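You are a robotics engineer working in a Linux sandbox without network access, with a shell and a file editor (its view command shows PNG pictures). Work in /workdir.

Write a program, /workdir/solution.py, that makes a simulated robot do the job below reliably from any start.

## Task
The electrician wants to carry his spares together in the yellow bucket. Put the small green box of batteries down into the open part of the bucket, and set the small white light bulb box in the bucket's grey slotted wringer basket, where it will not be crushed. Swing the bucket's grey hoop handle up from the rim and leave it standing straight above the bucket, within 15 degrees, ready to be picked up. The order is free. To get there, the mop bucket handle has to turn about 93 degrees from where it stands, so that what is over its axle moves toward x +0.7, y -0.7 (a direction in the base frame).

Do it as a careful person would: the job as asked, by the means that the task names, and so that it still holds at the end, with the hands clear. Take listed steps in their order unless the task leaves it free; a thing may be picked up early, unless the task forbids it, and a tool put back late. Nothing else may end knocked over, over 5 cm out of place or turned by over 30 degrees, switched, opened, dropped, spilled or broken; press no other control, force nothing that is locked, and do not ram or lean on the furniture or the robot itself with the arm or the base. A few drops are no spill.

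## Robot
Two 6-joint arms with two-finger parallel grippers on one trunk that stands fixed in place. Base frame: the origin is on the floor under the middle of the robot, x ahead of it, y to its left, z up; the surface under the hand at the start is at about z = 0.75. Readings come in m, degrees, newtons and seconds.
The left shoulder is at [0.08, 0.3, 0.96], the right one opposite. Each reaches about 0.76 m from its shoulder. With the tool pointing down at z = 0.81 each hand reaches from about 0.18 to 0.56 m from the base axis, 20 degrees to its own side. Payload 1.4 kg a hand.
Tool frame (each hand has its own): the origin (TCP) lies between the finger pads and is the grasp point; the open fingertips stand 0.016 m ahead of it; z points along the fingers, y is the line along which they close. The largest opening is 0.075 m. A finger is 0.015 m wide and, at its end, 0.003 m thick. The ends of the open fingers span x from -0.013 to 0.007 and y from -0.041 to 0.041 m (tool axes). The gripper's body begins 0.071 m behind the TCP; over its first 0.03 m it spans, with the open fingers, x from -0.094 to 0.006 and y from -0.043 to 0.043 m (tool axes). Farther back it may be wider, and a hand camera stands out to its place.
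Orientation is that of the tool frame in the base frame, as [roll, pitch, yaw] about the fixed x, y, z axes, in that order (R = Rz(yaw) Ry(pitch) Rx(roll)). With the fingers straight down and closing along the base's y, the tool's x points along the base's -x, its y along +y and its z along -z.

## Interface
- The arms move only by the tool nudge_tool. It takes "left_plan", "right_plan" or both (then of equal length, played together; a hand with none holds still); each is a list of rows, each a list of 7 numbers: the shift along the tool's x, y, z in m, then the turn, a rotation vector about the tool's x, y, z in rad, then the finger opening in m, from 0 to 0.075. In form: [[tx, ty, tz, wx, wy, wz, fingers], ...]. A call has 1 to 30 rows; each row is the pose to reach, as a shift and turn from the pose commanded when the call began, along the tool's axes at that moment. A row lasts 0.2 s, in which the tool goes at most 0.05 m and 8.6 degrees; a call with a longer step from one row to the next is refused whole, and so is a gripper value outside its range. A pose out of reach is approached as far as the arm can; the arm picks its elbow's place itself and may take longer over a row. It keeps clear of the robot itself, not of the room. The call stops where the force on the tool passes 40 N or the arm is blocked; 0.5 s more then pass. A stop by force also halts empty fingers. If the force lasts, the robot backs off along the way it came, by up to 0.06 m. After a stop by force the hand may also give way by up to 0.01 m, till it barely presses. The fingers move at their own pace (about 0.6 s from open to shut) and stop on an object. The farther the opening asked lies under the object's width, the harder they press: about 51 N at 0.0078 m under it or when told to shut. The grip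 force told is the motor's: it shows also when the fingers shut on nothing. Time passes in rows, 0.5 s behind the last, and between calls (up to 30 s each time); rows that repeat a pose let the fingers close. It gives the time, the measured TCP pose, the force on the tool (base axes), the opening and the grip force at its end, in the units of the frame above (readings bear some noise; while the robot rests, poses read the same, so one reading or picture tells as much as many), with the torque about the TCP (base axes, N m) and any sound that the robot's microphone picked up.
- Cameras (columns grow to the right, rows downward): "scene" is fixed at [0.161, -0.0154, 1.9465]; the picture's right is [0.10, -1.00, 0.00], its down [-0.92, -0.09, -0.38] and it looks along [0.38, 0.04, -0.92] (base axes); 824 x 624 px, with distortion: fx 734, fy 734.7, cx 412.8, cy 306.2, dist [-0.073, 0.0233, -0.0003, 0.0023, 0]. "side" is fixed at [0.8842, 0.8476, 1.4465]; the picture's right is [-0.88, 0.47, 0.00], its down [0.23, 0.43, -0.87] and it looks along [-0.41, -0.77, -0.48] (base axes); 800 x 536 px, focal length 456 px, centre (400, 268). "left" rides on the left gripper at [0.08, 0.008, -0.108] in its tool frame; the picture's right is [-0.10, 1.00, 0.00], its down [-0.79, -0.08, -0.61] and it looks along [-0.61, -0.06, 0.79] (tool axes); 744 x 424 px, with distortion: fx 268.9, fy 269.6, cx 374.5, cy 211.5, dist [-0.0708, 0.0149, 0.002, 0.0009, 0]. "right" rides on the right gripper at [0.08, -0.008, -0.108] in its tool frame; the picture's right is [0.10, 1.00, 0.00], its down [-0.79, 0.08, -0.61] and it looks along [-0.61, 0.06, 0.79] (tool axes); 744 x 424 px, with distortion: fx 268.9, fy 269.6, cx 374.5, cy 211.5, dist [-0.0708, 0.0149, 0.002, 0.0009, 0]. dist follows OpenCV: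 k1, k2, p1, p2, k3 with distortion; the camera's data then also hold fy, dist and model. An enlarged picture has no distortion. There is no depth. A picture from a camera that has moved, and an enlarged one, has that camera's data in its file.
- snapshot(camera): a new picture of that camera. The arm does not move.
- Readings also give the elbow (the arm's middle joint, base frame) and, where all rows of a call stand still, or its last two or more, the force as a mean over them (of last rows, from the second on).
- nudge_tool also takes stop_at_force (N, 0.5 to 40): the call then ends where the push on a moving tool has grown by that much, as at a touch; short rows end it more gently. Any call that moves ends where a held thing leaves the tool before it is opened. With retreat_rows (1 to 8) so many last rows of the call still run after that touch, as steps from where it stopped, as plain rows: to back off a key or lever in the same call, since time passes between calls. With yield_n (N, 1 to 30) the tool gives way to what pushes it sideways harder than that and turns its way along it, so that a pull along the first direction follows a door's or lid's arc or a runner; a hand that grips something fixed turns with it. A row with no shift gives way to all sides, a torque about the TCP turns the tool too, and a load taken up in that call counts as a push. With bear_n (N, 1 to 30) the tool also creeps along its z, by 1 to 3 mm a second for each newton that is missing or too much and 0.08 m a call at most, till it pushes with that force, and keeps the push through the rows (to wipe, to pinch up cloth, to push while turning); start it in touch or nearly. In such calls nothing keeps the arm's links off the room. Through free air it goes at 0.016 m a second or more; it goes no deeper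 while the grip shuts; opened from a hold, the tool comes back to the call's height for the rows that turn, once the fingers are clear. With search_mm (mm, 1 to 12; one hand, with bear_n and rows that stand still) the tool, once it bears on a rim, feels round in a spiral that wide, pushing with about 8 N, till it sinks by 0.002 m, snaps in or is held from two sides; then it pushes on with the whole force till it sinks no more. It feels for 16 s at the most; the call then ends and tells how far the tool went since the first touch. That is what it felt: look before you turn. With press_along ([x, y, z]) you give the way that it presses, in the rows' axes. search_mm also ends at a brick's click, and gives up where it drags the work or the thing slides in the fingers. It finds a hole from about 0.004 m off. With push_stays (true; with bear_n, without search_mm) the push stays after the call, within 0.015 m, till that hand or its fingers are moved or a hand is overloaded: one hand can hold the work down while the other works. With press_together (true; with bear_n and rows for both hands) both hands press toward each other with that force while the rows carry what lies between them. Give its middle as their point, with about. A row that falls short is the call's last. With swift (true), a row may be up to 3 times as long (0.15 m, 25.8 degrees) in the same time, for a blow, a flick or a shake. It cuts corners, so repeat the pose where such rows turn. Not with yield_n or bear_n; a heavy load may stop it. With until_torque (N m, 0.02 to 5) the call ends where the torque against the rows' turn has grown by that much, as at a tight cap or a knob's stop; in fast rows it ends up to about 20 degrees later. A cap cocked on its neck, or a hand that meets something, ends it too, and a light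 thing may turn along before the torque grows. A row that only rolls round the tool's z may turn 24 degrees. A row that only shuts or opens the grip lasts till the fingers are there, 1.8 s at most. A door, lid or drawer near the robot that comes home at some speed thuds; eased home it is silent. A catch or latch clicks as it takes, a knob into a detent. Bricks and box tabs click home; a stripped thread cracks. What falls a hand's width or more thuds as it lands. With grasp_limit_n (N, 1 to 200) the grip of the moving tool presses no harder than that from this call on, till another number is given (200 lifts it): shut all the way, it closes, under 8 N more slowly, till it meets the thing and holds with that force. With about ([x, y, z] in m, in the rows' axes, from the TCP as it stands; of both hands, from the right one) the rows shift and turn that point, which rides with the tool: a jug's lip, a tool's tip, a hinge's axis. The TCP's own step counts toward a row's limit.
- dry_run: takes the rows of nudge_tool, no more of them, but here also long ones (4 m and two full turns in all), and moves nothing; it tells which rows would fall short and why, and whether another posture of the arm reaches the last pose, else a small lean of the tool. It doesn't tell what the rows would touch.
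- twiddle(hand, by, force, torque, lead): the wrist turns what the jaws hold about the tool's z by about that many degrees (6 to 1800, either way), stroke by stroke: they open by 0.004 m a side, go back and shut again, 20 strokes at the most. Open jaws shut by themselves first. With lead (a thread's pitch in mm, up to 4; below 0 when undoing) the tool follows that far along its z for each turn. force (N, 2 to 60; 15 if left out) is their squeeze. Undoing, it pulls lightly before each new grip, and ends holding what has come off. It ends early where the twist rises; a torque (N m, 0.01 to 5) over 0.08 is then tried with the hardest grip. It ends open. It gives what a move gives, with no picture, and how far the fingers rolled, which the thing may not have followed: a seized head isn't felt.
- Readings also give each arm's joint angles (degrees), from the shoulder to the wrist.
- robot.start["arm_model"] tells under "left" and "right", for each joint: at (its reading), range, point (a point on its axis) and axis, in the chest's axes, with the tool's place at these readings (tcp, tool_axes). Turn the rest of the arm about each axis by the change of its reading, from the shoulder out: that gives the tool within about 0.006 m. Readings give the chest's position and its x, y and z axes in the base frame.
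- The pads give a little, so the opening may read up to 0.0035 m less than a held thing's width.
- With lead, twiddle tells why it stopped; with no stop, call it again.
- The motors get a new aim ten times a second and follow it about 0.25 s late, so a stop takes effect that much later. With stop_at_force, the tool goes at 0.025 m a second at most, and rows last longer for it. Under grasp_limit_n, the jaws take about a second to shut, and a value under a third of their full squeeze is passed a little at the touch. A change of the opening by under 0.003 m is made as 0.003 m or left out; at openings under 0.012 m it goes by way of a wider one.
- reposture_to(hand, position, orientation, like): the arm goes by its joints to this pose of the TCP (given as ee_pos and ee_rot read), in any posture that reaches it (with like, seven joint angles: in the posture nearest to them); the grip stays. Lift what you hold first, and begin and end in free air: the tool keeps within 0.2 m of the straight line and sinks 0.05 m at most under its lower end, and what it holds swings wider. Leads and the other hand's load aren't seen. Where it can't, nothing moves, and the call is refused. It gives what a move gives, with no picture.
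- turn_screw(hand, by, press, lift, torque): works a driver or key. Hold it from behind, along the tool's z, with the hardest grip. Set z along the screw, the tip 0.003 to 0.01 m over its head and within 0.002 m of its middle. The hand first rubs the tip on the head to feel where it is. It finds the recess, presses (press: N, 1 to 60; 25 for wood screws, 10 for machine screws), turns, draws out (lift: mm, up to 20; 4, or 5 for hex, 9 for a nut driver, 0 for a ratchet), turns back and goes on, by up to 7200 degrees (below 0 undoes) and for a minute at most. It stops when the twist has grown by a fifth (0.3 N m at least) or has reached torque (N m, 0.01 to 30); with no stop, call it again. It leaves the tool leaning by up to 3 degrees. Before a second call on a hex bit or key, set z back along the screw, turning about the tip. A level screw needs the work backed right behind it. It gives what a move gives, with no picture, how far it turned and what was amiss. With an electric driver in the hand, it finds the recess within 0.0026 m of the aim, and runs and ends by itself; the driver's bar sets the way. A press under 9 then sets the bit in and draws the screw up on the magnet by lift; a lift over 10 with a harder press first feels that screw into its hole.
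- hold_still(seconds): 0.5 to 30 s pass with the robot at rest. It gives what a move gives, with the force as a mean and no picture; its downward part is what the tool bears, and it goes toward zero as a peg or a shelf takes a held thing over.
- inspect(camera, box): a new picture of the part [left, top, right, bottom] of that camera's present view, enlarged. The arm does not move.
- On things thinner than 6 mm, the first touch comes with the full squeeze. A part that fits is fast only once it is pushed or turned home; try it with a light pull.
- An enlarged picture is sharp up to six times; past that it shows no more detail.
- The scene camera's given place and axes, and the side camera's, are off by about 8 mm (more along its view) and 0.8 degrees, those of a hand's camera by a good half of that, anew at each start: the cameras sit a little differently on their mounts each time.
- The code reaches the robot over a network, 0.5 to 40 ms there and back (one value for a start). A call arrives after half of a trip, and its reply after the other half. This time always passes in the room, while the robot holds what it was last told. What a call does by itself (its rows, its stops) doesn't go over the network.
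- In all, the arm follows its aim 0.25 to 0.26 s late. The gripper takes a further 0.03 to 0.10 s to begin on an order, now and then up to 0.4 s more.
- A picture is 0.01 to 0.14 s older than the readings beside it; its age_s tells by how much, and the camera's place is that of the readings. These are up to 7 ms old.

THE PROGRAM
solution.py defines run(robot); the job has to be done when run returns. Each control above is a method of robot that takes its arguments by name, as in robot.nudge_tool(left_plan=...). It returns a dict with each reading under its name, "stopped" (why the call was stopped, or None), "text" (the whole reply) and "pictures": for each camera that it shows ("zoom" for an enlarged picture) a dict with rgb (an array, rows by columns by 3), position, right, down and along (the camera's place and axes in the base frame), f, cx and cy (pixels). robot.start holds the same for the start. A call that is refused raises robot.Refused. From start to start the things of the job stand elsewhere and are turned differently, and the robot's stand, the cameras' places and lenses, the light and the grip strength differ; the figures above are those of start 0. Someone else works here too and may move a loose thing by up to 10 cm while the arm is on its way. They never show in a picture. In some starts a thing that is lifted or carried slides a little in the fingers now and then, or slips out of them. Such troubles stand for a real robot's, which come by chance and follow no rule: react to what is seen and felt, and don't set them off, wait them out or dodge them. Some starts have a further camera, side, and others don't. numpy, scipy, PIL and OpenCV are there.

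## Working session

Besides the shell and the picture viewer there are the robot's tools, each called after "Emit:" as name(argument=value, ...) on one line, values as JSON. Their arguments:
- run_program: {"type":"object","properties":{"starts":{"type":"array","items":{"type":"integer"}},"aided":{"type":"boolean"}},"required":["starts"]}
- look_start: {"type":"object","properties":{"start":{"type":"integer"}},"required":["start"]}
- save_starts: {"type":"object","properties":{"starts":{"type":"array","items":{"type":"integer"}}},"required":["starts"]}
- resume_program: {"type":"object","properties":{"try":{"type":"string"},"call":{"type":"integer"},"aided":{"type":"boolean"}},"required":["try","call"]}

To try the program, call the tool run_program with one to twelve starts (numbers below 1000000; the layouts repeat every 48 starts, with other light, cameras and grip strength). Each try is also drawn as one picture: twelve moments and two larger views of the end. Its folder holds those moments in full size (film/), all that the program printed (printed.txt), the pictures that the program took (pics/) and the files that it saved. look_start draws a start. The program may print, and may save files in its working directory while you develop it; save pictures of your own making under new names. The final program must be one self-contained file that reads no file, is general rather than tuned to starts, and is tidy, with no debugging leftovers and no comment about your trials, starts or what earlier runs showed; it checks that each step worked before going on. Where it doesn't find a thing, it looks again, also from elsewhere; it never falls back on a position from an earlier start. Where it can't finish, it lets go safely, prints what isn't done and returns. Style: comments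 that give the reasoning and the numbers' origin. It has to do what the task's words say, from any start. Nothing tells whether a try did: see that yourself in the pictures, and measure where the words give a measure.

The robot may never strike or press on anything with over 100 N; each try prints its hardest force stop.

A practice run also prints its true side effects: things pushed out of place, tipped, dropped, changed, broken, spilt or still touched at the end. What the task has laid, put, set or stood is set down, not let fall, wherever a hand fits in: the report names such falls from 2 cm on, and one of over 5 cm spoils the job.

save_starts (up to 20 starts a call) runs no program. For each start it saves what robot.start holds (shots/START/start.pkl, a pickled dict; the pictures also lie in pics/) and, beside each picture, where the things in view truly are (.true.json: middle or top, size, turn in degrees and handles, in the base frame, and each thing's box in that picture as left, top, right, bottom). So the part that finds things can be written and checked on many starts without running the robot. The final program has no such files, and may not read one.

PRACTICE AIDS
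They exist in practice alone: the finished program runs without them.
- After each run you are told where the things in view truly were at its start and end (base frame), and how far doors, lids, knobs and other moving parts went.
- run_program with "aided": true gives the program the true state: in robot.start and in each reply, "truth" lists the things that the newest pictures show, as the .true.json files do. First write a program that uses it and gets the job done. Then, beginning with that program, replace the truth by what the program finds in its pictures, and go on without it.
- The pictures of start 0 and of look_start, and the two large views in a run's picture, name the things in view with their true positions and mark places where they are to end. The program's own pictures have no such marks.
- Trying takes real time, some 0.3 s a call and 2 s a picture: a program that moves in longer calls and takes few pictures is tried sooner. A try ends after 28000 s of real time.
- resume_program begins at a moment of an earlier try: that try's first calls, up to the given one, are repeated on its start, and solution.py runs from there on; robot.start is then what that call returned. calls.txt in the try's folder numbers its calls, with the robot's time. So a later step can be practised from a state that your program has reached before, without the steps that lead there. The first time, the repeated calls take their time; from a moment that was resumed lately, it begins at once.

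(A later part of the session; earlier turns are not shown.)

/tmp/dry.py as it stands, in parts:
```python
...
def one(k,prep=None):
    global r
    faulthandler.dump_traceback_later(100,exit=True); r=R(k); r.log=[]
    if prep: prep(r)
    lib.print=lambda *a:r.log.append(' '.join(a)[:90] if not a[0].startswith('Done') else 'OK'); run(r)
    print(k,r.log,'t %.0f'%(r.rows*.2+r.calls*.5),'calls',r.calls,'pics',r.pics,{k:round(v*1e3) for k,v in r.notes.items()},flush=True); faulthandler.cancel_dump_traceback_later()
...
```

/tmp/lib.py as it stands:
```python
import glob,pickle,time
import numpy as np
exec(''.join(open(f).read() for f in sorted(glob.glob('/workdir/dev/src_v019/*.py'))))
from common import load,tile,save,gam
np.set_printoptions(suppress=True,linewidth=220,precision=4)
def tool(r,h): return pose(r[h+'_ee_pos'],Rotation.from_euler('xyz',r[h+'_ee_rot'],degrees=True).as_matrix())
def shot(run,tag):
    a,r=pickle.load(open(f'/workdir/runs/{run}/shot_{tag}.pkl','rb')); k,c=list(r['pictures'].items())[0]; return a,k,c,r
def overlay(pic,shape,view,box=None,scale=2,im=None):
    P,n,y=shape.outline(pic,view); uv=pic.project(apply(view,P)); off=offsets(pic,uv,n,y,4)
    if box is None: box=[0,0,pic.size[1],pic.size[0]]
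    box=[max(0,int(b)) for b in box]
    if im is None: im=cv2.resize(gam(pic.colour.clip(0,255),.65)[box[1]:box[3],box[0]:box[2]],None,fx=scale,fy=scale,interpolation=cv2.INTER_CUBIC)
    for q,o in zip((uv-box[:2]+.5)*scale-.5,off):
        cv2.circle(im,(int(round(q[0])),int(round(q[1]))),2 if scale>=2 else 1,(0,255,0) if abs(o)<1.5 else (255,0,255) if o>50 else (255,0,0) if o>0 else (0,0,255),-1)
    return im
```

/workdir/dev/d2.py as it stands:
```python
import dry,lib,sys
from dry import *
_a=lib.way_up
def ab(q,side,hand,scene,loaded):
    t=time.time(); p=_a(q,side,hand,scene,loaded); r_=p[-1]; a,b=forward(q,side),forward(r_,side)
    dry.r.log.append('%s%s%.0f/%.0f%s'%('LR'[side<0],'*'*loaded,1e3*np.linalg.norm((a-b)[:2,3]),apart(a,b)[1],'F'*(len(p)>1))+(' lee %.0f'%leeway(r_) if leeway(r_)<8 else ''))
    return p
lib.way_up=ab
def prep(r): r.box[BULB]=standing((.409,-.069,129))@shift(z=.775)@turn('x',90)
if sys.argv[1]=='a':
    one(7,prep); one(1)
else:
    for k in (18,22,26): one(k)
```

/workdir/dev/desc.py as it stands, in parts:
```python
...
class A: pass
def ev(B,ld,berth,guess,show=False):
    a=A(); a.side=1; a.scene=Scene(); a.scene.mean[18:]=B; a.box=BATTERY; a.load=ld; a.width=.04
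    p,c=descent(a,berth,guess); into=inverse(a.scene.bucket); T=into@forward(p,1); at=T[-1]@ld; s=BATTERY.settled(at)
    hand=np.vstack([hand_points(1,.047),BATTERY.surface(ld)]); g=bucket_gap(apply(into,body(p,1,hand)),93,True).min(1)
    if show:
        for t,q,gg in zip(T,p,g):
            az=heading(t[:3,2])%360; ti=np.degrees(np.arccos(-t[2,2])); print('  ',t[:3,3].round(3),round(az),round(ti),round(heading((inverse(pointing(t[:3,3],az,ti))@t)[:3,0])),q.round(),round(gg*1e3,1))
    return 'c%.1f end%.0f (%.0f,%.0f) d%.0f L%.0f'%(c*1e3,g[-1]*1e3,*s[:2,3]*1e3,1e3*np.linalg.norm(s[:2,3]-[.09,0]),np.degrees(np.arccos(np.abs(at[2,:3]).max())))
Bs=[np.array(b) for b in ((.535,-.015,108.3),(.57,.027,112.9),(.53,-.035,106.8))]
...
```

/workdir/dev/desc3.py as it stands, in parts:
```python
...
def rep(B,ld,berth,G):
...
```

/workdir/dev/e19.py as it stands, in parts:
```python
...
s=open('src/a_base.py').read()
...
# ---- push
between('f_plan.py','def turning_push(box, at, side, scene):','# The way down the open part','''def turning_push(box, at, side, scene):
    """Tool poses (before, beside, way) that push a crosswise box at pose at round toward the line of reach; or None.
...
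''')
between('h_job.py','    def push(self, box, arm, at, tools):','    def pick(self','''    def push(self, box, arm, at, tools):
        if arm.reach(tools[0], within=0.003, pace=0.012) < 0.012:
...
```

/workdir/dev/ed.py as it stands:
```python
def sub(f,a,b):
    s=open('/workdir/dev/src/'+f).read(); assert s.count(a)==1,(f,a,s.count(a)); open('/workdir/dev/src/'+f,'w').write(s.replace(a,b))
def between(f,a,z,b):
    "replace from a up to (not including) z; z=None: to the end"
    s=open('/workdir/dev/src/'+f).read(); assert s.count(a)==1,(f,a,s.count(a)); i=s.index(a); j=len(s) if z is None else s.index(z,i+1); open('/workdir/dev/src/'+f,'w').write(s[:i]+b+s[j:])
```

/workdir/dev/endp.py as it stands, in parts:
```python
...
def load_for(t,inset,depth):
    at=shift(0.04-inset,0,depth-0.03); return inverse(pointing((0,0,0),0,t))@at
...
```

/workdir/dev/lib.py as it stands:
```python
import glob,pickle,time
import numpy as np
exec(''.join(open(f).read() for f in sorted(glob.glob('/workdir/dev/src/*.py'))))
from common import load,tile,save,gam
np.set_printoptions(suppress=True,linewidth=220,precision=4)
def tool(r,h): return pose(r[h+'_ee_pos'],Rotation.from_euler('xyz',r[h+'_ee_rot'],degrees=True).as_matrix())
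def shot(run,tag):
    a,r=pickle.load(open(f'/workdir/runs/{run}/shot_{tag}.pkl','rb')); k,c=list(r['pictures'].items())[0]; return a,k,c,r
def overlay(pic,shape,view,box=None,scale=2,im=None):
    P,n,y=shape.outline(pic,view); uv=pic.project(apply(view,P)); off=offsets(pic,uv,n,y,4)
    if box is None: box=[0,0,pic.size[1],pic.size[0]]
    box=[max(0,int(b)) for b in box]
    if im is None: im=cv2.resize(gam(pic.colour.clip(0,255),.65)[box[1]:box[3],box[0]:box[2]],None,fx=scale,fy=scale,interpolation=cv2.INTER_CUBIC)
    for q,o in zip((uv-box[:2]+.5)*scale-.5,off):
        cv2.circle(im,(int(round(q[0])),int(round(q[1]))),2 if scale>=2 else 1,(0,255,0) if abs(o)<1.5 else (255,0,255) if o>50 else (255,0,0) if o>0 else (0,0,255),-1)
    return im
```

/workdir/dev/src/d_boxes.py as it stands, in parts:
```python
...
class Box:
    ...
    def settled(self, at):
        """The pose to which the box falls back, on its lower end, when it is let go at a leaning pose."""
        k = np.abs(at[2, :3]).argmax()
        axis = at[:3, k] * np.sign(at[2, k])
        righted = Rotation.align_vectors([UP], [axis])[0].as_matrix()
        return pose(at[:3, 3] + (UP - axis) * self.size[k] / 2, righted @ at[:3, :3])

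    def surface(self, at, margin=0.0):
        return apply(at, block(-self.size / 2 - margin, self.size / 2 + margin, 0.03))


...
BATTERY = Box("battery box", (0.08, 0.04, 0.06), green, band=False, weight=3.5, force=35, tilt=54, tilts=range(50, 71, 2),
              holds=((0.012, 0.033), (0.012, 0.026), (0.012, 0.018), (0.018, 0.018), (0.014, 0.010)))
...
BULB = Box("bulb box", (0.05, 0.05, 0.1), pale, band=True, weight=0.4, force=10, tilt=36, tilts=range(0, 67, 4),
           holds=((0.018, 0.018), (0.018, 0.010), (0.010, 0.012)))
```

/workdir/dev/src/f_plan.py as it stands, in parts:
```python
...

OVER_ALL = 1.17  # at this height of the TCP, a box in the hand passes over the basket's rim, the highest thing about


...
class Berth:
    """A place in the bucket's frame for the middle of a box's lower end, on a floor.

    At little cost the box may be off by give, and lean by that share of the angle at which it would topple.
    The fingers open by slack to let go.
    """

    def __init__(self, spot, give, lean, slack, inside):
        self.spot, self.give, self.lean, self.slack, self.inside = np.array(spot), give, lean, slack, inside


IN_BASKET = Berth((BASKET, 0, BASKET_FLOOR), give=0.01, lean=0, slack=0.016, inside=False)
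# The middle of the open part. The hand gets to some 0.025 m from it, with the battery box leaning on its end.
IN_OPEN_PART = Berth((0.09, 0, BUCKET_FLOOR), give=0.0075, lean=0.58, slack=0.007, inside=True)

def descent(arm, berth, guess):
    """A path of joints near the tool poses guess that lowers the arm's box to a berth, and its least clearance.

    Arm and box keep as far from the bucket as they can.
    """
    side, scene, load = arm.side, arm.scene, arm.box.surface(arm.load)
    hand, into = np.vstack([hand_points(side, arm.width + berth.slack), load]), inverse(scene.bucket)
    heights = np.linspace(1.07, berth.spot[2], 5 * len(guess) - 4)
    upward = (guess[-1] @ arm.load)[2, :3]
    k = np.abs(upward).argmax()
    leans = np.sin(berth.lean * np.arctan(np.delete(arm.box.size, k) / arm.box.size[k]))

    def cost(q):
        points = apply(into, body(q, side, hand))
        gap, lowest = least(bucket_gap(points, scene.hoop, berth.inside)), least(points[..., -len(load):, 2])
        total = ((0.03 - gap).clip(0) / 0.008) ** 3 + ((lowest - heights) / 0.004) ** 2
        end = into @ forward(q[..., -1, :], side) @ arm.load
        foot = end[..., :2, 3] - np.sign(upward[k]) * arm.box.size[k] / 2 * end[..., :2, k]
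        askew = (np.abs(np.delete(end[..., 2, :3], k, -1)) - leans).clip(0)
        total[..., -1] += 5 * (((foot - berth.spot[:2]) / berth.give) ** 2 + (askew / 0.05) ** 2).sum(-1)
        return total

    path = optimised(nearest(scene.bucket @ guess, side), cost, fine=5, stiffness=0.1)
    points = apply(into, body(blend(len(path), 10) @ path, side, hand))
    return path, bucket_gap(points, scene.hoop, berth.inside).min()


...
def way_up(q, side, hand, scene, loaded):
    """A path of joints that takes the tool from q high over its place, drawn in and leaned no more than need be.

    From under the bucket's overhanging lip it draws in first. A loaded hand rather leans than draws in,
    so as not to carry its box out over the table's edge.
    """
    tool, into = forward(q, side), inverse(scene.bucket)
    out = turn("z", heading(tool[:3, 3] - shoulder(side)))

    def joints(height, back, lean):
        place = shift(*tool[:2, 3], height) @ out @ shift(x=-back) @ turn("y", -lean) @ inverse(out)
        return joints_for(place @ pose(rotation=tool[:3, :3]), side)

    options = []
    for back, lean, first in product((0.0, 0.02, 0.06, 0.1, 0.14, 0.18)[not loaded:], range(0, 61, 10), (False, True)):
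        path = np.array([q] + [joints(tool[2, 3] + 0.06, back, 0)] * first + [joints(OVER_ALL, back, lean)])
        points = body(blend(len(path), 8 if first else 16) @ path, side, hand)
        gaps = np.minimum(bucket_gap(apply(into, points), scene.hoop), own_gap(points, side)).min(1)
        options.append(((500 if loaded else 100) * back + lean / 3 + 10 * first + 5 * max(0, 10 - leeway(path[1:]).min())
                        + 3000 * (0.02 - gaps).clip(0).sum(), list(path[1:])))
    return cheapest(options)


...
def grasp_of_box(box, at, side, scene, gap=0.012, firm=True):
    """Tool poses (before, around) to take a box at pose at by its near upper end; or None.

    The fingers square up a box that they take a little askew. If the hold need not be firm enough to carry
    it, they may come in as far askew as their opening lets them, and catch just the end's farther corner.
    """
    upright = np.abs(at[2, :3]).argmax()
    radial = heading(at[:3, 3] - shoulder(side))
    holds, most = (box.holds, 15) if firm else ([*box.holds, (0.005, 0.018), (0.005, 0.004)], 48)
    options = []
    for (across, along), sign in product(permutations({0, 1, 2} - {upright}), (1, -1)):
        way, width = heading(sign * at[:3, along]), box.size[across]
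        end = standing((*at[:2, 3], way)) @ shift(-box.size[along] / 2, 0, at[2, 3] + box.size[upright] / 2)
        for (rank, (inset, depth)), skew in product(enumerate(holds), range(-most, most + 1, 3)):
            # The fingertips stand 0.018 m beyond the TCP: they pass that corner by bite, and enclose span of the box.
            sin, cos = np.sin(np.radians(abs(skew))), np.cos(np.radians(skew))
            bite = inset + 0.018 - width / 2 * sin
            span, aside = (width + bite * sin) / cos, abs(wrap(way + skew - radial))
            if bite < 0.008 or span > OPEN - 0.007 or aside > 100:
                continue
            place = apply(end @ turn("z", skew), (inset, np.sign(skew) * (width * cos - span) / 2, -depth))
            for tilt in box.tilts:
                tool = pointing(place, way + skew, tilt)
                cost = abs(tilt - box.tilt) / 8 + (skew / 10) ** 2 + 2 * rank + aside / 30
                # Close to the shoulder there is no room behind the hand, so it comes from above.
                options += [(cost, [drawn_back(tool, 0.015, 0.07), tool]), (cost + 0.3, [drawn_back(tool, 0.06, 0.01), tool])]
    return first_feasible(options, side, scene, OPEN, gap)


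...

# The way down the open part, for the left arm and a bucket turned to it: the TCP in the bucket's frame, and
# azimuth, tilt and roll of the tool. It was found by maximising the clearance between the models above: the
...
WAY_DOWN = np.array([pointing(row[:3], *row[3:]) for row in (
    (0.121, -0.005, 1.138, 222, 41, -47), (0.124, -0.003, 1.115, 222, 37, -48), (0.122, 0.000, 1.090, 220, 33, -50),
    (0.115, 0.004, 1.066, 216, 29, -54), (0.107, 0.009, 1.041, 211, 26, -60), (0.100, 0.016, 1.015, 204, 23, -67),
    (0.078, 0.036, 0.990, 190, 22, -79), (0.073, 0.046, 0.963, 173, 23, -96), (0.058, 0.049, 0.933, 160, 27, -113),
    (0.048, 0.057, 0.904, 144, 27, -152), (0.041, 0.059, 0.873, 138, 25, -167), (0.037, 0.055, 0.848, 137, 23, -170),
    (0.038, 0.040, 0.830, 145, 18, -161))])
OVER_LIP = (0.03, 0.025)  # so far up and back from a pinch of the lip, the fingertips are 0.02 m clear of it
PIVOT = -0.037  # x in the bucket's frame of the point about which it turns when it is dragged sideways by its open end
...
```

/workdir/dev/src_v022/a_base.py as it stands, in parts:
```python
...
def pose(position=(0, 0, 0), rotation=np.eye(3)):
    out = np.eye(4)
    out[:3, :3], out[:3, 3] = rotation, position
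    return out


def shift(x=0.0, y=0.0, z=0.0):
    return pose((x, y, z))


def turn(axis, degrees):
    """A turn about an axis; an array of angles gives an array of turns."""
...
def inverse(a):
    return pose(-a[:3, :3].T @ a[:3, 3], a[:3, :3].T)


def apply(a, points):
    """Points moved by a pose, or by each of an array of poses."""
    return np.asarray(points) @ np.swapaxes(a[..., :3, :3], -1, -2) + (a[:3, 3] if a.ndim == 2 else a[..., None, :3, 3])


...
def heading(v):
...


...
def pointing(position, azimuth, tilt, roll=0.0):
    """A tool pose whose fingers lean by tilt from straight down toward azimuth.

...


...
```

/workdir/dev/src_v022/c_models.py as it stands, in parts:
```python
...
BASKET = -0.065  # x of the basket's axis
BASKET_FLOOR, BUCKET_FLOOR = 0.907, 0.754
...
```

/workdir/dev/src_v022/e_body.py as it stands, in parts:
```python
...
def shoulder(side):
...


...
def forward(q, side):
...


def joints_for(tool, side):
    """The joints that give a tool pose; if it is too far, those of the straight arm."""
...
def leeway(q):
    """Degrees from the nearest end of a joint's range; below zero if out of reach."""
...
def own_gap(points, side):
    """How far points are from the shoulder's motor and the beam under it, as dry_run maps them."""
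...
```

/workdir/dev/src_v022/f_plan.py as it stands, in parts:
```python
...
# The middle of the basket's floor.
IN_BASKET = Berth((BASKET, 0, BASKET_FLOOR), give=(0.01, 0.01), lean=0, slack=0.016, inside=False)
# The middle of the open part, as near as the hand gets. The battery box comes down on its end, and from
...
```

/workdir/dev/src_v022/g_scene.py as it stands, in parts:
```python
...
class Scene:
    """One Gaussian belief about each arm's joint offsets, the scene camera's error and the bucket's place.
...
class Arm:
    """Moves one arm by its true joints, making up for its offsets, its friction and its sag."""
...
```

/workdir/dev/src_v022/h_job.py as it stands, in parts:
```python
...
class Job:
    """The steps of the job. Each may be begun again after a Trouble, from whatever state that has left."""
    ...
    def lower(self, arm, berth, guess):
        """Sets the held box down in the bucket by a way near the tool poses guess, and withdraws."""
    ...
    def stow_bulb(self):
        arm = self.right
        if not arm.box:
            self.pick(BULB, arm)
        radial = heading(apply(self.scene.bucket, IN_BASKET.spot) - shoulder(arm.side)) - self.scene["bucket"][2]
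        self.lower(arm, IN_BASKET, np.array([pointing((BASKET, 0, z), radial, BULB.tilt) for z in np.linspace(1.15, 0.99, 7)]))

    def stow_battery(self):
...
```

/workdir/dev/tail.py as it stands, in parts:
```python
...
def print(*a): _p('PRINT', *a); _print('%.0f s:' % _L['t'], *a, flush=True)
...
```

```bash
cd /workdir/dev; cat > /tmp/e4.py <<'EOF'
import sys; sys.path.insert(0,'/workdir/dev')
from ed import *
sub('f_plan.py','At little cost the box may be off by give, and lean','At little cost the box may be off by give (x, y), and lean')
sub('f_plan.py','give=0.01, lean=0,','give=(0.01, 0.01), lean=0,')
sub('f_plan.py','''# The middle of the open part. The hand gets to some 0.025 m from it, with the battery box leaning on its end.
IN_OPEN_PART = Berth((0.09, 0, BUCKET_FLOOR), give=0.0075, lean=0.58, slack=0.007, inside=True)''','''# The middle of the open part. The battery box comes down on its end, some 0.03 m from there: any nearer,
# the hand would meet the basket, or the fingers would brush the box on their way out.
IN_OPEN_PART = Berth((0.09, 0, BUCKET_FLOOR), give=(0.0075, 0.012), lean=0.58, slack=0.008, inside=True)''')
sub('f_plan.py','''        total = ((0.03 - gap).clip(0) / 0.008) ** 3 + ((lowest - heights) / 0.004) ** 2
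''','''        total = ((0.03 - gap).clip(0) / 0.008) ** 3 + ((0.005 - gap).clip(0) / 0.001) ** 2 + ((lowest - heights) / 0.004) ** 2
''')
between('f_plan.py','    (0.121, -0.005, 1.138','OVER_LIP =','''    (0.121, -0.005, 1.138, 222, 41, -47), (0.124, -0.003, 1.115, 222, 37, -48), (0.122, 0.000, 1.090, 220, 33, -50),
    (0.115, 0.004, 1.066, 216, 29, -54), (0.107, 0.009, 1.041, 211, 26, -60), (0.100, 0.016, 1.015, 204, 23, -67),
    (0.078, 0.036, 0.990, 190, 22, -79), (0.073, 0.046, 0.963, 173, 23, -96), (0.058, 0.049, 0.933, 160, 27, -113),
    (0.048, 0.057, 0.904, 144, 27, -152), (0.041, 0.059, 0.873, 138, 25, -167), (0.037, 0.055, 0.848, 137, 23, -170),
    (0.046, 0.032, 0.828, 141, 13, -173))])
''')
EOF
python /tmp/e4.py; cat > desc4.py <<'EOF'
from desc3 import *
for B in Bs[:2]:
  for h in ((70,.014,.010),(66,.012,.018),(60,.012,.026),(56,.012,.033),(52,.012,.033)):
        print(h,rep(B,load_for(*h),IN_OPEN_PART,WAY_DOWN)[:70],ev(B,load_for(*h),IN_OPEN_PART,WAY_DOWN),flush=True)
print('drooped',ev(Bs[0],turn('y',17)@load_for(60,.012,.026),IN_OPEN_PART,WAY_DOWN))
def lying(t,inset,depth): return inverse(pointing((0,0,0),0,t))@shift(0.04-inset,0,depth-0.02)@turn('x',90)
a=A(); a.side=1; a.scene=Scene(); a.scene.mean[18:]=Bs[0]; a.box=BATTERY; a.width=.06
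for h in ((56,.012,.018),(62,.014,.01)):
    a.load=lying(*h); p,c=descent(a,IN_OPEN_PART,WAY_DOWN); at=inverse(a.scene.bucket)@forward(p[-1],1)@a.load; print('lying',h,c.round(4),BATTERY.settled(at)[:2,3],at[2,:3])
EOF
cat > d3.py <<'EOF'
import dry,lib,sys
from dry import *
_l=Job.lift
def lf(s,box,arm,at,tools):
    if box is BATTERY: dry.r.log.append('t%.0f d%.0f'%(np.degrees(np.arccos(-tools[0][2,2])),(.81-tools[0][2,3])*1e3))
    _l(s,box,arm,at,tools)
Job.lift=lf
for k in eval(sys.argv[1]): one(k)
EOF
OMP_NUM_THREADS=1 python desc4.py; (OMP_NUM_THREADS=1 timeout 450 python d3.py "range(0,48,2)" > /tmp/o1 & OMP_NUM_THREADS=1 timeout 450 python d3.py "range(1,48,2)" > /tmp/o2; wait); cat /tmp/o1 /tmp/o2 | tr -d "'" | sed -E 's/clr 2[0-9] uv -6[0-9] -?[0-9] lean [0-9], //; s/swing, //g; s/ calls.*pics [0-9]+//; s/find_bucket:flask: [0-9]+,? ?//; s/ ld [0-9]+ [0-9]+//; s/lower:bucket/lb/; s/handle:/h/g; s/ aside -?[0-9]+//' | sort -n
```

```text
(70, 0.014, 0.01) c2.9 (56,22) | w47 gap 3/3 push 0 | w56 gap 0/0 push -4 | w65 gap -2/- c2.9 end3 (56,22) d40 L16
(66, 0.012, 0.018) c3.6 (58,29) | w47 gap 4/4 push -0 | w56 gap 1/1 push -5 | w65 gap -2/ c3.6 end4 (58,29) d43 L15
(60, 0.012, 0.026) c5.0 (68,15) | w47 gap 5/5 push -2 | w56 gap 2/2 push -7 | w65 gap -1/ c5.0 end5 (68,15) d27 L21
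(56, 0.012, 0.033) c5.5 (68,17) | w47 gap 6/6 push -0 | w56 gap 4/4 push -5 | w65 gap 0/0 c5.5 end6 (68,17) d28 L22
(52, 0.012, 0.033) c6.6 (68,19) | w47 gap 7/7 push -1 | w56 gap 5/5 push -5 | w65 gap 2/2 c6.6 end7 (68,19) d29 L24
(70, 0.014, 0.01) c2.9 (52,34) | w47 gap 3/3 push 3 | w56 gap 0/0 push -2 | w65 gap -3/- c2.9 end3 (52,34) d51 L13
(66, 0.012, 0.018) c3.7 (57,27) | w47 gap 4/4 push 0 | w56 gap 1/1 push -4 | w65 gap -2/- c3.7 end4 (57,27) d42 L16
(60, 0.012, 0.026) c5.0 (66,12) | w47 gap 5/5 push -1 | w56 gap 2/2 push -6 | w65 gap -1/ c5.0 end5 (66,12) d26 L22
(56, 0.012, 0.033) c5.8 (67,16) | w47 gap 6/6 push 1 | w56 gap 4/4 push -4 | w65 gap 1/1  c5.8 end6 (67,16) d28 L22
(52, 0.012, 0.033) c6.7 (67,18) | w47 gap 7/7 push 0 | w56 gap 5/5 push -4 | w65 gap 2/2  c6.7 end7 (67,18) d29 L24
drooped c3.3 end4 (56,21) d40 L8
lying (56, 0.012, 0.018) 0.0025 [0.0591 0.0251] [-0.9442  0.3273  0.0366]
lying (62, 0.014, 0.01) 0.0025 [0.0539 0.031 ] [-0.9644  0.2615  0.0399]
0 [twist, t54 d29, clr 6 uv 67 16 lean 23, OK] t 200 {htable: -6, lb: 4}
1 [t62 d18, clr 5 uv 62 13 lean 23, OK] t 190 {lb: 3}
2 [t54 d33, clr 7 uv 68 15 lean 23, OK] t 187 {find_box:leeway: 0, lb: 4}
3 [twist, t54 d32, clr 7 uv 68 16 lean 23, OK] t 204 {htable: -4, lb: 4}
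4 [twist, t54 d32, clr 7 uv 68 16 lean 23, OK] t 202 {htable: -5, lb: 5}
5 [t56 d33, clr 6 uv 68 15 lean 22, OK] t 190 {find_box:leeway: 0, lb: 5}
6 [t54 d33, clr 6 uv 68 16 lean 23, OK] t 185 {lb: 4}
7 [twist, push 87, t58 d26, clr 5 uv 64 18 lean 21, OK] t 223 {htable: -3, lb: 4}
8 [t56 d33, clr 6 uv 67 15 lean 22, OK] t 188 {lb: 5}
9 [t54 d33, clr 7 uv 68 15 lean 23, OK] t 185 {lb: 4}
10 [push -88, twist, t54 d35, clr 7 uv 68 15 lean 23, OK] t 225 {htable: 2, lb: 4}
11 [push 77, twist, t54 d28, clr 7 uv 67 16 lean 23, OK] t 225 {htable: -3, lb: 4}
12 [t54 d33, clr 6 uv 67 17 lean 23, OK] t 185 {lb: 6}
13 [t56 d33, clr 6 uv 68 15 lean 22, OK] t 186 {lb: 5}
14 [twist, t54 d35, clr 6 uv 69 11 lean 25, OK] t 198 {htable: -5, lb: 2}
15 [t56 d33, clr 6 uv 67 15 lean 22, OK] t 189 {lb: 5}
16 [twist, t54 d30, clr 6 uv 68 18 lean 23, OK] t 199 {hbucket: 7, lb: 5}
17 [twist, t54 d37, clr 6 uv 68 15 lean 22, OK] t 200 {htable: -7, lb: 4}
18 [t58 d26, clr 5 uv 63 14 lean 24, OK] t 190 {lb: 5}
19 [t62 d18, clr 5 uv 62 12 lean 23, OK] t 189 {lb: 3}
20 [push -81, t62 d18, clr 5 uv 63 12 lean 23, OK] t 207 {lb: 3}
21 [twist, t54 d34, clr 7 uv 68 16 lean 23, OK] t 201 {htable: -5, lb: 5}
22 [t54 d33, clr 7 uv 68 16 lean 23, OK] t 188 {lb: 3}
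23 [t62 d18, clr 5 uv 64 12 lean 23, OK] t 187 {lb: 3}
24 [t54 d33, clr 7 uv 68 16 lean 23, OK] t 185 {lb: 5}
25 [t54 d33, clr 7 uv 68 15 lean 23, OK] t 186 {find_box:leeway: 0, lb: 2}
26 [twist, t54 d40, clr 6 uv 68 16 lean 22, OK] t 204 {htable: -5, lb: 4}
27 [t56 d33, clr 6 uv 68 15 lean 22, OK] t 188 {find_box:leeway: 0, lb: 5}
28 [twist, push 87, t56 d33, clr 6 uv 68 15 lean 22, OK] t 222 {htable: -3, lb: 5}
29 [t62 d18, clr 4 uv 60 24 lean 19, OK] t 188 {lb: 4}
30 [t54 d33, clr 6 uv 67 17 lean 23, OK] t 183 {lb: 4}
31 [t54 d33, clr 6 uv 68 16 lean 23, OK] t 185 {lb: 4}
32 [t54 d33, clr 6 uv 68 16 lean 23, OK] t 186 {lb: 5}
33 [twist, t54 d33, clr 8 uv 66 13 lean 24, OK] t 205 {htable: -5, lb: 7}
34 [twist, t54 d31, clr 7 uv 64 14 lean 25, OK] t 206 {hbucket: 7, lb: 6}
35 [twist, t54 d28, clr 7 uv 68 16 lean 23, OK] t 203 {find_box:leeway: 0, htable: -4, lb: 4}
36 [twist, t54 d35, clr 6 uv 70 11 lean 25, OK] t 199 {htable: -2, lb: 1}
37 [t54 d33, clr 6 uv 67 17 lean 23, OK] t 187 {lb: 5}
38 [twist, t54 d32, clr 7 uv 68 16 lean 23, OK] t 200 {htable: -3, lb: 4}
39 [twist, t54 d29, clr 7 uv 67 17 lean 23, OK] t 200 {lb: 5}
40 [t54 d33, clr 7 uv 68 16 lean 23, OK] t 186 {lb: 4}
41 [t54 d33, clr 6 uv 67 18 lean 23, OK] t 185 {lb: 5}
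42 [t54 d33, clr 6 uv 68 16 lean 23, OK] t 186 {lb: 5}
43 [t54 d33, clr 7 uv 68 15 lean 23, OK] t 187 {find_box:leeway: 0, lb: 5}
44 [t54 d33, clr 6 uv 68 16 lean 23, OK] t 185 {lb: 4}
45 [t54 d33, clr 6 uv 67 16 lean 23, OK] t 185 {lb: 5}
46 [t62 d18, clr 5 uv 63 11 lean 23, OK] t 189 {htable: 4, lb: 2}
47 [twist, t54 d30, clr 7 uv 68 16 lean 23, OK] t 203 {lb: 5}
```

```bash
cd /workdir/dev; cat > /tmp/e5.py <<'EOF'
import sys; sys.path.insert(0,'/workdir/dev')
from ed import *
sub('f_plan.py','''    holds, most = (box.holds, 15) if firm else ([*box.holds, (0.005, 0.018), (0.005, 0.004)], 48)''','''    holds, most = (box.holds, 15) if firm else ([*box.holds[1:], (0.005, 0.018), (0.005, 0.004)], 48)''')
sub('f_plan.py','''    it, they may come in as far askew as their opening lets them, and catch just the end's farther corner.
''','''    it, they stay higher over the table, may come in as far askew as their opening lets them, and catch just a corner.
''')
EOF
python /tmp/e5.py; cat > d4.py <<'EOF'
import dry,lib,sys
from dry import *
_f=Arm.follow
def fo(s,path,*a,**k):
    if min(leeway(q) for q in path)<5: print(dry.r.tag,s.joints.round(),[np.round(q).tolist() for q in path][:4])
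    _f(s,path,*a,**k)
Arm.follow=fo
for k in eval(sys.argv[1]): one(k)
EOF
(OMP_NUM_THREADS=1 timeout 450 python d4.py "[2,5,0,17]" > /tmp/o1 & OMP_NUM_THREADS=1 timeout 450 python d4.py "[35,26,14,33]" > /tmp/o2; wait); cat /tmp/o1 /tmp/o2 | cut -c1-260
```

```text
find_box [-25. -10.  90.  50.  90.   0.] [[-37.0, -34.0, 88.0, 100.0, 41.0, -65.0], [-21.0, -49.0, 156.0, 45.0, 53.0, -48.0]]
lower [25. 50. 34. 80. 75. 41.] [[25.0, 53.0, 36.0, 81.0, 68.0, 41.0], [25.0, 58.0, 36.0, 79.0, 64.0, 43.0]]
lower [25. 58. 36. 79. 64. 43.] [[25.0, 60.0, 37.0, 81.0, 63.0, 60.0], [26.0, 63.0, 40.0, 80.0, 62.0, 79.0]]
lower [27. 67. 40. 73. 77. 81.] [[27.0, 67.0, 39.0, 75.0, 77.0, 81.0], [26.0, 65.0, 42.0, 75.0, 64.0, 80.0], [26.0, 63.0, 40.0, 80.0, 62.0, 79.0], [25.0, 60.0, 37.0, 81.0, 63.0, 60.0]]
lower [25. 60. 37. 81. 63. 60.] [[25.0, 58.0, 36.0, 79.0, 64.0, 43.0], [25.0, 53.0, 36.0, 81.0, 68.0, 41.0], [25.0, 50.0, 34.0, 80.0, 75.0, 41.0], [24.0, 47.0, 34.0, 80.0, 79.0, 41.0]]
2 ['clr 21 uv -67 0 lean 2', 'swing', 'clr 7 uv 68 15 lean 23 ld 11 24', 'swing', 'OK'] t 187 calls 81 pics 36 {'find_box:leeway': 0, 'lower:bucket': 4}
find_box [-25. -10.  90.  50.  90.   0.] [[-25.0, -9.0, 79.0, 61.0, 90.0, 0.0], [-37.0, -34.0, 88.0, 100.0, 41.0, -65.0], [-21.0, -49.0, 156.0, 45.0, 53.0, -48.0]]
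lower [25. 50. 33. 81. 75. 41.] [[25.0, 53.0, 35.0, 81.0, 70.0, 40.0], [25.0, 58.0, 36.0, 80.0, 65.0, 43.0]]
lower [25. 58. 36. 80. 65. 43.] [[25.0, 61.0, 37.0, 82.0, 63.0, 60.0], [26.0, 64.0, 39.0, 80.0, 62.0, 79.0]]
lower [27. 67. 40. 73. 78. 81.] [[27.0, 67.0, 39.0, 75.0, 78.0, 81.0], [26.0, 65.0, 42.0, 75.0, 64.0, 80.0], [26.0, 64.0, 39.0, 80.0, 62.0, 79.0], [25.0, 61.0, 37.0, 82.0, 63.0, 60.0]]
lower [25. 61. 37. 81. 63. 60.] [[25.0, 58.0, 36.0, 80.0, 65.0, 43.0], [25.0, 53.0, 35.0, 81.0, 70.0, 40.0], [25.0, 50.0, 33.0, 81.0, 75.0, 41.0], [23.0, 47.0, 33.0, 81.0, 79.0, 42.0]]
5 ['clr 22 uv -66 1 lean 2', 'swing', 'clr 6 uv 68 15 lean 22 ld 11 26', 'swing', 'OK'] t 190 calls 81 pics 36 {'find_box:leeway': 0, 'lower:bucket': 5}
0 ['clr 21 uv -67 0 lean 2', 'twist', 'swing', 'clr 6 uv 67 16 lean 23 ld 12 26', 'swing', 'OK'] t 200 calls 88 pics 38 {'handle:table': -4, 'lower:bucket': 4}
lower [17. 57. 37. 79. 64. 43.] [[17.0, 60.0, 38.0, 81.0, 63.0, 60.0], [18.0, 63.0, 41.0, 80.0, 62.0, 79.0]]
lower [19. 67. 41. 73. 77. 81.] [[19.0, 67.0, 40.0, 74.0, 77.0, 81.0], [18.0, 65.0, 43.0, 74.0, 64.0, 80.0], [18.0, 63.0, 41.0, 80.0, 62.0, 79.0], [17.0, 60.0, 38.0, 81.0, 63.0, 60.0]]
17 ['clr 22 uv -67 1 lean 0', 'twist', 'swing', 'clr 7 uv 68 16 lean 23 ld 12 25', 'swing', 'OK'] t 203 calls 89 pics 38 {'find_bucket:flask': 16, 'handle:table': -4, 'lower:bucket': 3}
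find_box [-25. -10.  90.  50.  90.  -0.] [[-37.0, -34.0, 88.0, 100.0, 41.0, -65.0], [-21.0, -49.0, 156.0, 45.0, 53.0, -48.0]]
lower [25. 58. 36. 79. 64. 43.] [[25.0, 60.0, 37.0, 81.0, 63.0, 60.0], [26.0, 63.0, 40.0, 80.0, 62.0, 79.0]]
lower [27. 67. 40. 74. 77. 81.] [[27.0, 67.0, 39.0, 75.0, 77.0, 81.0], [26.0, 65.0, 42.0, 75.0, 64.0, 80.0], [26.0, 63.0, 40.0, 80.0, 62.0, 79.0], [25.0, 60.0, 37.0, 81.0, 63.0, 60.0]]
35 ['clr 21 uv -66 0 lean 2', 'twist', 'swing', 'clr 7 uv 68 16 lean 23 ld 11 25', 'swing', 'OK'] t 203 calls 89 pics 38 {'find_box:leeway': 0, 'handle:table': -4, 'lower:bucket': 4}
raise_hoop [17. 34. 58. 30. 79. -7.] [[17.0, 26.0, 54.0, 32.0, 79.0, -6.0], [11.0, -30.0, 136.0, -13.0, 56.0, 89.0], [13.0, 4.0, 162.0, -74.0, 58.0, 89.0]]
26 ['clr 22 uv -67 0 lean 2', 'twist', 'swing', 'clr 6 uv 67 17 lean 23 ld 12 26', 'swing', 'OK'] t 204 calls 89 pics 38 {'handle:table': 1, 'lower:bucket': 3}
lower [22. 56. 39. 78. 65. 43.] [[22.0, 59.0, 38.0, 81.0, 64.0, 58.0], [23.0, 64.0, 38.0, 82.0, 65.0, 78.0]]
lower [24. 67. 38. 76. 81. 80.] [[25.0, 66.0, 37.0, 77.0, 81.0, 80.0], [24.0, 65.0, 39.0, 77.0, 71.0, 78.0], [23.0, 64.0, 38.0, 82.0, 65.0, 78.0], [22.0, 59.0, 38.0, 81.0, 64.0, 58.0]]
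14 ['clr 21 uv -67 0 lean 2', 'twist', 'swing', 'clr 6 uv 69 11 lean 25 ld 12 29', 'swing', 'OK'] t 198 calls 88 pics 38 {'handle:table': -5, 'lower:bucket': 2}
lower [16. 60. 32. 78. 63. 47.] [[16.0, 64.0, 32.0, 81.0, 61.0, 64.0], [18.0, 68.0, 32.0, 81.0, 61.0, 82.0]]
lower [19. 70. 33. 74. 78. 86.] [[19.0, 70.0, 32.0, 75.0, 78.0, 86.0], [18.0, 70.0, 32.0, 78.0, 64.0, 83.0], [18.0, 68.0, 32.0, 81.0, 61.0, 82.0], [16.0, 64.0, 32.0, 81.0, 61.0, 64.0]]
33 ['clr 21 uv -68 1 lean 2', 'twist', 'swing', 'clr 8 uv 66 13 lean 24 ld 11 24', 'swing', 'OK'] t 205 calls 89 pics 38 {'handle:table': -5, 'lower:bucket': 7}
```

```bash
cd /workdir/dev; cat > /tmp/e6.py <<'EOF'
import sys; sys.path.insert(0,'/workdir/dev')
from ed import *
sub('f_plan.py','''own_gap(points, side)).min(1)
        options.append(((500 if loaded else 100) * back + lean / 3 + 10 * first + 5 * max(0, 10 - leeway(path[1:]).min())
''','''own_gap(points, side) + 0.008).min(1)
        options.append(((500 if loaded else 100) * back + lean / 3 + 10 * first + max(0, 11 - leeway(path[1:]).min()) ** 2
''')
EOF
python /tmp/e6.py; sed -i 's/for q in path)<5/for q in path)<3.5/' d4.py; (OMP_NUM_THREADS=1 timeout 450 python d4.py "[2,5,25,22,41]" > /tmp/o1 & (OMP_NUM_THREADS=1 timeout 450 python d4.py "[35,26,43]";  OMP_NUM_THREADS=1 python d2.py a) > /tmp/o2; wait); cat /tmp/o1 /tmp/o2 | tr -d "'" | cut -c1-330; ./build.sh dev 6000
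```

```text
find_box [-25. -10.  90.  50.  90.   0.] [[-37.0, -34.0, 88.0, 100.0, 41.0, -65.0], [-21.0, -49.0, 156.0, 45.0, 53.0, -48.0]]
2 [clr 21 uv -67 0 lean 2, swing, clr 7 uv 68 15 lean 23 ld 11 24, swing, OK] t 187 calls 81 pics 36 {find_box:leeway: 0, lower:bucket: 4}
find_box [-25. -10.  90.  50.  90.   0.] [[-25.0, -9.0, 79.0, 61.0, 90.0, 0.0], [-37.0, -34.0, 88.0, 100.0, 41.0, -65.0], [-21.0, -49.0, 156.0, 45.0, 53.0, -48.0]]
5 [clr 22 uv -66 1 lean 2, swing, clr 6 uv 68 15 lean 22 ld 11 26, swing, OK] t 190 calls 81 pics 36 {find_box:leeway: 0, lower:bucket: 5}
find_box [-25. -10.  90.  50.  90.  -0.] [[-37.0, -34.0, 88.0, 100.0, 41.0, -65.0], [-21.0, -49.0, 156.0, 45.0, 53.0, -48.0]]
25 [clr 21 uv -66 -0 lean 3, swing, clr 7 uv 68 15 lean 23 ld 11 24, swing, OK] t 186 calls 81 pics 36 {find_box:leeway: 0, lower:bucket: 2}
raise_hoop [17. 34. 58. 30. 79. -6.] [[17.0, 26.0, 54.0, 32.0, 79.0, -6.0], [11.0, -30.0, 136.0, -13.0, 56.0, 89.0], [13.0, 4.0, 162.0, -74.0, 58.0, 89.0]]
22 [clr 22 uv -66 1 lean 2, swing, clr 7 uv 68 16 lean 23 ld 12 24, swing, OK] t 188 calls 80 pics 36 {lower:bucket: 3}
raise_hoop [17. 34. 58. 30. 79. -7.] [[17.0, 26.0, 54.0, 32.0, 79.0, -6.0], [11.0, -30.0, 136.0, -13.0, 56.0, 89.0], [13.0, 4.0, 162.0, -74.0, 58.0, 89.0]]
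41 [clr 22 uv -66 1 lean 2, swing, clr 6 uv 67 18 lean 23 ld 12 27, swing, OK] t 185 calls 80 pics 36 {lower:bucket: 5}
find_box [-25. -10.  90.  50.  90.  -0.] [[-37.0, -34.0, 88.0, 100.0, 41.0, -65.0], [-21.0, -49.0, 156.0, 45.0, 53.0, -48.0]]
35 [clr 21 uv -66 0 lean 2, twist, swing, clr 7 uv 68 16 lean 23 ld 11 25, swing, OK] t 203 calls 89 pics 38 {find_box:leeway: 0, handle:table: -4, lower:bucket: 4}
raise_hoop [17. 34. 58. 30. 79. -7.] [[17.0, 26.0, 54.0, 32.0, 79.0, -6.0], [11.0, -30.0, 136.0, -13.0, 56.0, 89.0], [13.0, 4.0, 162.0, -74.0, 58.0, 89.0]]
26 [clr 22 uv -67 0 lean 2, twist, swing, clr 6 uv 67 17 lean 23 ld 12 26, swing, OK] t 204 calls 89 pics 38 {handle:table: 1, lower:bucket: 3}
find_box [-25. -10.  90.  50.  90.  -0.] [[-37.0, -34.0, 88.0, 100.0, 41.0, -65.0], [-21.0, -49.0, 156.0, 45.0, 53.0, -48.0]]
43 [clr 22 uv -66 1 lean 3, swing, clr 7 uv 68 15 lean 23 ld 11 24, swing, OK] t 187 calls 81 pics 36 {find_box:leeway: 0, lower:bucket: 5}
7 [L20/40, R20/40, R20/0, R*100/10F, clr -3 uv -42 -7 lean 3, R20/10, L20/30, twist, push 87 aside 27, swing, L20/20, L20/10, L20/20, L20/20, L*0/40, clr 5 uv 64 18 lean 21 ld 12 28, swing, L20/20, L20/0, OK] t 225 calls 95 pics 40 {find_bucket:flask: 15, handle:bucket: 9, lower:bucket: -3, handle:table: -3}
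1 [L20/40, R20/40, L20/0, R20/0, R20/0, R20/20, R*0/10, clr 22 uv -66 0 lean 2, L20/0, L20/30, swing, L20/30, L20/10, L20/10, L20/30, L*0/40, clr 5 uv 62 13 lean 23 ld 12 18, swing, L20/20, L20/0, OK] t 190 calls 81 pics 36 {find_bucket:flask: 10, lower:bucket: 3}
1887 ../solution.py
```

```bash
cd /workdir/dev; cat > desc5.py <<'EOF'
from lib import *
import lib
class A: pass
def bulb(B,ld):
    a=A(); a.side=-1; a.scene=Scene(); a.scene.mean[18:]=B; a.box=BULB; a.load=ld; a.width=.05
    radial=heading(apply(a.scene.bucket,IN_BASKET.spot)-shoulder(-1))-B[2]
    t=time.time(); p,c=descent(a,IN_BASKET,np.array([pointing((BASKET,0,z),radial,BULB.tilt) for z in np.linspace(1.15,.99,7)]))
    T=inverse(a.scene.bucket)@forward(p[-1],-1); at=T@ld
    return 'c%.0f (%.0f,%.0f) z%.0f L%.0f t%.0f %.1fs'%(c*1e3,*at[:2,3]*1e3,1e3*(BULB.surface(at)[:,2].min()-.907),np.degrees(np.arccos(np.abs(at[2,:3]).max())),np.degrees(np.arccos(-T[2,2])),time.time()-t)
def lying(t,inset,depth): return inverse(pointing((0,0,0),0,t))@shift(0.05-inset,0,depth-0.025)@turn('y',90)
def stand(t,inset,depth): return inverse(pointing((0,0,0),0,t))@shift(0.025-inset,0,depth-0.05)
if __name__=='__main__':
  for n,ld in (('stand',stand(36,.018,.018)),('lying36',lying(36,.018,.018)),('lying20',lying(20,.018,.018)),('lying52',lying(52,.018,.018)),('droop30',turn('y',30)@lying(36,.018,.018)),('droop60',turn('y',60)@lying(36,.018,.018)),('sdroop20',turn('y',20)@stand(36,.018,.018))):
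    print(n,' | '.join(bulb(np.array(B),ld) for B in ((.542,-.059,45),(.613,.012,45),(.648,-.024,45))),flush=True)
EOF
OMP_NUM_THREADS=1 python desc5.py; python - <<'EOF'
import sys; sys.path.insert(0,'/workdir/dev')
from lib import *
q=np.array([-21.0, -49.0, 156.0, 45.0, 53.0, -48.0]); side=-1; tool=forward(q,side); print(tool[:3,3]); out = turn("z", heading(tool[:3, 3] - shoulder(side)))
for back in (-.06,-.02,.02,.06):
    for lean in (0,20,40,60):
        place = shift(*tool[:2, 3], OVER_ALL) @ out @ shift(x=-back) @ turn("y", -lean) @ inverse(out); r=joints_for(place @ pose(rotation=tool[:3, :3]), side); print(back,lean,r.round(),round(leeway(r)))
EOF
```

```text
stand c21 (-65,-0) z5 L2 t34 1.1s | c21 (-68,1) z4 L0 t36 1.4s | c21 (-70,2) z3 L2 t38 1.9s
lying36 c8 (-63,-0) z11 L10 t26 1.0s | c6 (-62,-1) z11 L8 t28 0.7s | c5 (-61,-1) z15 L5 t31 0.8s
lying20 c-3 (-47,-6) z-8 L6 t26 1.3s | c4 (-63,-1) z13 L6 t26 2.5s | c4 (-61,-1) z16 L11 t31 1.4s
lying52 c6 (-58,-1) z14 L13 t39 1.0s | c7 (-58,-1) z14 L14 t38 0.9s | c7 (-58,-2) z14 L14 t38 1.7s
droop30 c6 (-53,-2) z18 L18 t48 1.0s | c10 (-58,-2) z18 L26 t40 0.5s | c7 (-54,-0) z16 L20 t46 0.9s
droop60 c19 (-81,6) z-6 L14 t20 1.1s | c9 (-93,9) z-5 L23 t29 1.2s | c7 (-93,11) z-4 L26 t32 0.5s
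sdroop20 c13 (-73,3) z9 L6 t50 1.2s | c13 (-61,-2) z11 L10 t46 0.9s | c13 (-62,-1) z14 L9 t47 1.0s
[ 0.2293 -0.2856  0.9051]
-0.06 0 [-12. -19.  80.  85.  58. -38.] 1
-0.06 20 [-18. -36. 102.  62.  49. -38.] 24
-0.06 40 [-26. -53. 124.  34.  38. -32.] 32
-0.06 60 [-31. -67. 149.  -9.  33. -12.] 16
-0.02 0 [-17. -24.  82.  92.  55. -44.] -6
-0.02 20 [-29. -40. 100.  75.  40. -48.] 11
-0.02 40 [-46. -55. 119.  55.  19. -47.] 14
-0.02 60 [-57. -69. 159. -62.  11.  34.] 6
0.02 0 [-27. -28.  82. 102.  51. -54.] -16
0.02 20 [-52. -36.  93. 108.  28. -85.] -22
0.02 40 [-87. -33. 118. 164.  26. 179.] -78
0.02 60 [-103.  -35.  142.  178.   42.  142.] -92
0.06 0 [-47. -28.  80. 122.  45. -81.] -36
0.06 20 [ -97.  -28.   98.  160.   45. -160.] -74
0.06 40 [-127.  -29.  120.  170.   65.  164.] -84
0.06 60 [-135.  -28.  138.  171.   73.  150.] -85
```

```bash
cd /workdir/dev; cat > /tmp/e7.py <<'EOF'
import sys; sys.path.insert(0,'/workdir/dev')
from ed import *
sub('f_plan.py','''product((0.0, 0.02, 0.06, 0.1, 0.14, 0.18)[not loaded:], range(0, 61, 10), (False, True)):''','''product((-0.04, 0.0, 0.02, 0.06, 0.1, 0.14, 0.18), range(0, 61, 10), (False, True)):''')
sub('f_plan.py','''        options.append(((500 if loaded else 100) * back + lean / 3 + 10 * first + max(0, 11 - leeway(path[1:]).min()) ** 2
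                        + 3000 * (0.02 - gaps).clip(0).sum(), list(path[1:])))
''','''        detour = (500 * abs(back) if loaded else 100 * abs(back - 0.02)) + lean / 3 + 10 * first
        risk = max(0, 11 - leeway(path[1:]).min()) ** 2 + 3000 * (0.02 - gaps).clip(0).sum()
        options.append((detour + risk, list(path[1:])))
''')
sub('h_job.py','''        radial = heading(apply(self.scene.bucket, IN_BASKET.spot) - shoulder(arm.side)) - self.scene["bucket"][2]
        self.lower(arm, IN_BASKET, np.array([pointing((BASKET, 0, z), radial, BULB.tilt) for z in np.linspace(1.15, 0.99, 7)]))
''','''        self.lower(arm, IN_BASKET, way_into_basket(arm))
''')
sub('f_plan.py','''# The way down the open part, for''','''def way_into_basket(arm):
    """Tool poses in the bucket's frame that lower the arm's box straight down the basket's axis."""
    radial = heading(apply(arm.scene.bucket, IN_BASKET.spot) - shoulder(arm.side)) - arm.scene["bucket"][2]
    tool = pointing((0, 0, 0), radial, arm.box.tilt)
    points = arm.box.surface(tool @ arm.load)
    foot = np.r_[points[:, :2].mean(0), points[:, 2].min()]
    return np.array([pose((BASKET, 0, z) - foot) @ tool for z in np.linspace(OVER_RIM, BASKET_FLOOR, 7)])


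# The way down the open part, for''')
sub('f_plan.py','heights = np.linspace(1.07, berth','heights = np.linspace(OVER_RIM, berth')
sub('f_plan.py','''OVER_ALL = 1.17  # at this height of the TCP, a box in the hand passes over the basket's rim, the highest thing about
''','''OVER_RIM = 1.07  # a height 0.03 m over the basket's rim, the highest thing about
OVER_ALL = OVER_RIM + 0.1  # with the TCP this high, a box in the hand passes over that rim
''')
EOF
python /tmp/e7.py; sed -i 's/np.array(\[pointing((BASKET,0,z),radial,BULB.tilt) for z in np.linspace(1.15,.99,7)\])/way_into_basket(a)/' desc5.py; (OMP_NUM_THREADS=1 python desc5.py > /tmp/o1;  OMP_NUM_THREADS=1 python d2.py a >> /tmp/o1) &  OMP_NUM_THREADS=1 timeout 450 python d4.py "[2,5,22,18,41]" > /tmp/o2; wait; cat /tmp/o1 /tmp/o2 | tr -d "'" | cut -c1-300
```

```text
stand c22 (-65,-0) z5 L2 t34 1.2s | c22 (-68,1) z4 L0 t36 1.2s | c21 (-70,2) z3 L2 t38 1.1s
lying36 c8 (-63,-0) z11 L9 t27 1.1s | c6 (-62,-1) z12 L7 t29 0.9s | c5 (-61,-1) z15 L5 t31 1.0s
lying20 c6 (-65,-0) z12 L1 t21 1.0s | c4 (-62,-1) z14 L8 t28 1.2s | c-3 (-75,2) z-5 L8 t28 2.1s
lying52 c7 (-58,-2) z14 L14 t38 0.8s | c7 (-58,-1) z14 L15 t37 2.2s | c7 (-58,-2) z13 L15 t37 1.1s
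droop30 c6 (-53,-3) z20 L18 t48 1.0s | c6 (-53,-1) z19 L18 t48 0.9s | c6 (-53,-2) z18 L18 t48 1.0s
droop60 c15 (-87,8) z1 L14 t20 1.8s | c9 (-93,9) z-5 L23 t29 0.9s | c7 (-93,11) z-4 L26 t32 0.6s
sdroop20 c13 (-64,0) z13 L9 t47 1.0s | c13 (-61,-1) z12 L10 t46 1.1s | c13 (-62,-1) z14 L9 t47 1.4s
7 [L20/40, R20/40, R20/0, R*100/10F, R*0/20, clr 5 uv -64 0 lean 6, R20/10, L20/30, twist, push 87 aside 27, swing, L20/20, L20/10, L20/20, L20/20, L*0/40, clr 5 uv 64 18 lean 21 ld 12 28, swing, L20/20, L20/0, OK] t 225 calls 95 pics 40 {find_bucket:flask: 15, handle:bucket: 9, lower:bucket: 2, han
1 [L20/40, R20/40, L20/0, R20/0, R20/0, R20/20, R*0/10, clr 22 uv -66 0 lean 2, L20/0, L20/30, swing, L20/30, L20/10, L20/10, L20/30, L*0/40, clr 5 uv 62 13 lean 23 ld 12 18, swing, L20/20, L20/0, OK] t 190 calls 81 pics 36 {find_bucket:flask: 10, lower:bucket: 3}
2 [clr 22 uv -67 0 lean 2, swing, clr 7 uv 68 15 lean 23 ld 11 24, swing, OK] t 186 calls 81 pics 36 {lower:bucket: 4}
5 [clr 22 uv -67 0 lean 2, swing, clr 6 uv 68 15 lean 22 ld 11 26, swing, OK] t 189 calls 81 pics 36 {lower:bucket: 5}
raise_hoop [17. 34. 58. 30. 79. -6.] [[17.0, 26.0, 54.0, 32.0, 79.0, -6.0], [11.0, -30.0, 136.0, -13.0, 56.0, 89.0], [13.0, 4.0, 162.0, -74.0, 58.0, 89.0]]
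22 [clr 22 uv -67 1 lean 2, swing, clr 7 uv 68 16 lean 23 ld 12 24, swing, OK] t 188 calls 80 pics 36 {lower:bucket: 3}
18 [clr 21 uv -68 1 lean 2, swing, clr 5 uv 63 14 lean 24 ld 13 27, swing, OK] t 190 calls 81 pics 36 {lower:bucket: 5}
raise_hoop [17. 34. 58. 30. 79. -7.] [[17.0, 26.0, 54.0, 32.0, 79.0, -6.0], [11.0, -30.0, 136.0, -13.0, 56.0, 89.0], [13.0, 4.0, 162.0, -74.0, 58.0, 89.0]]
41 [clr 22 uv -67 1 lean 2, swing, clr 6 uv 67 18 lean 23 ld 12 27, swing, OK] t 185 calls 80 pics 36 {lower:bucket: 5}
```

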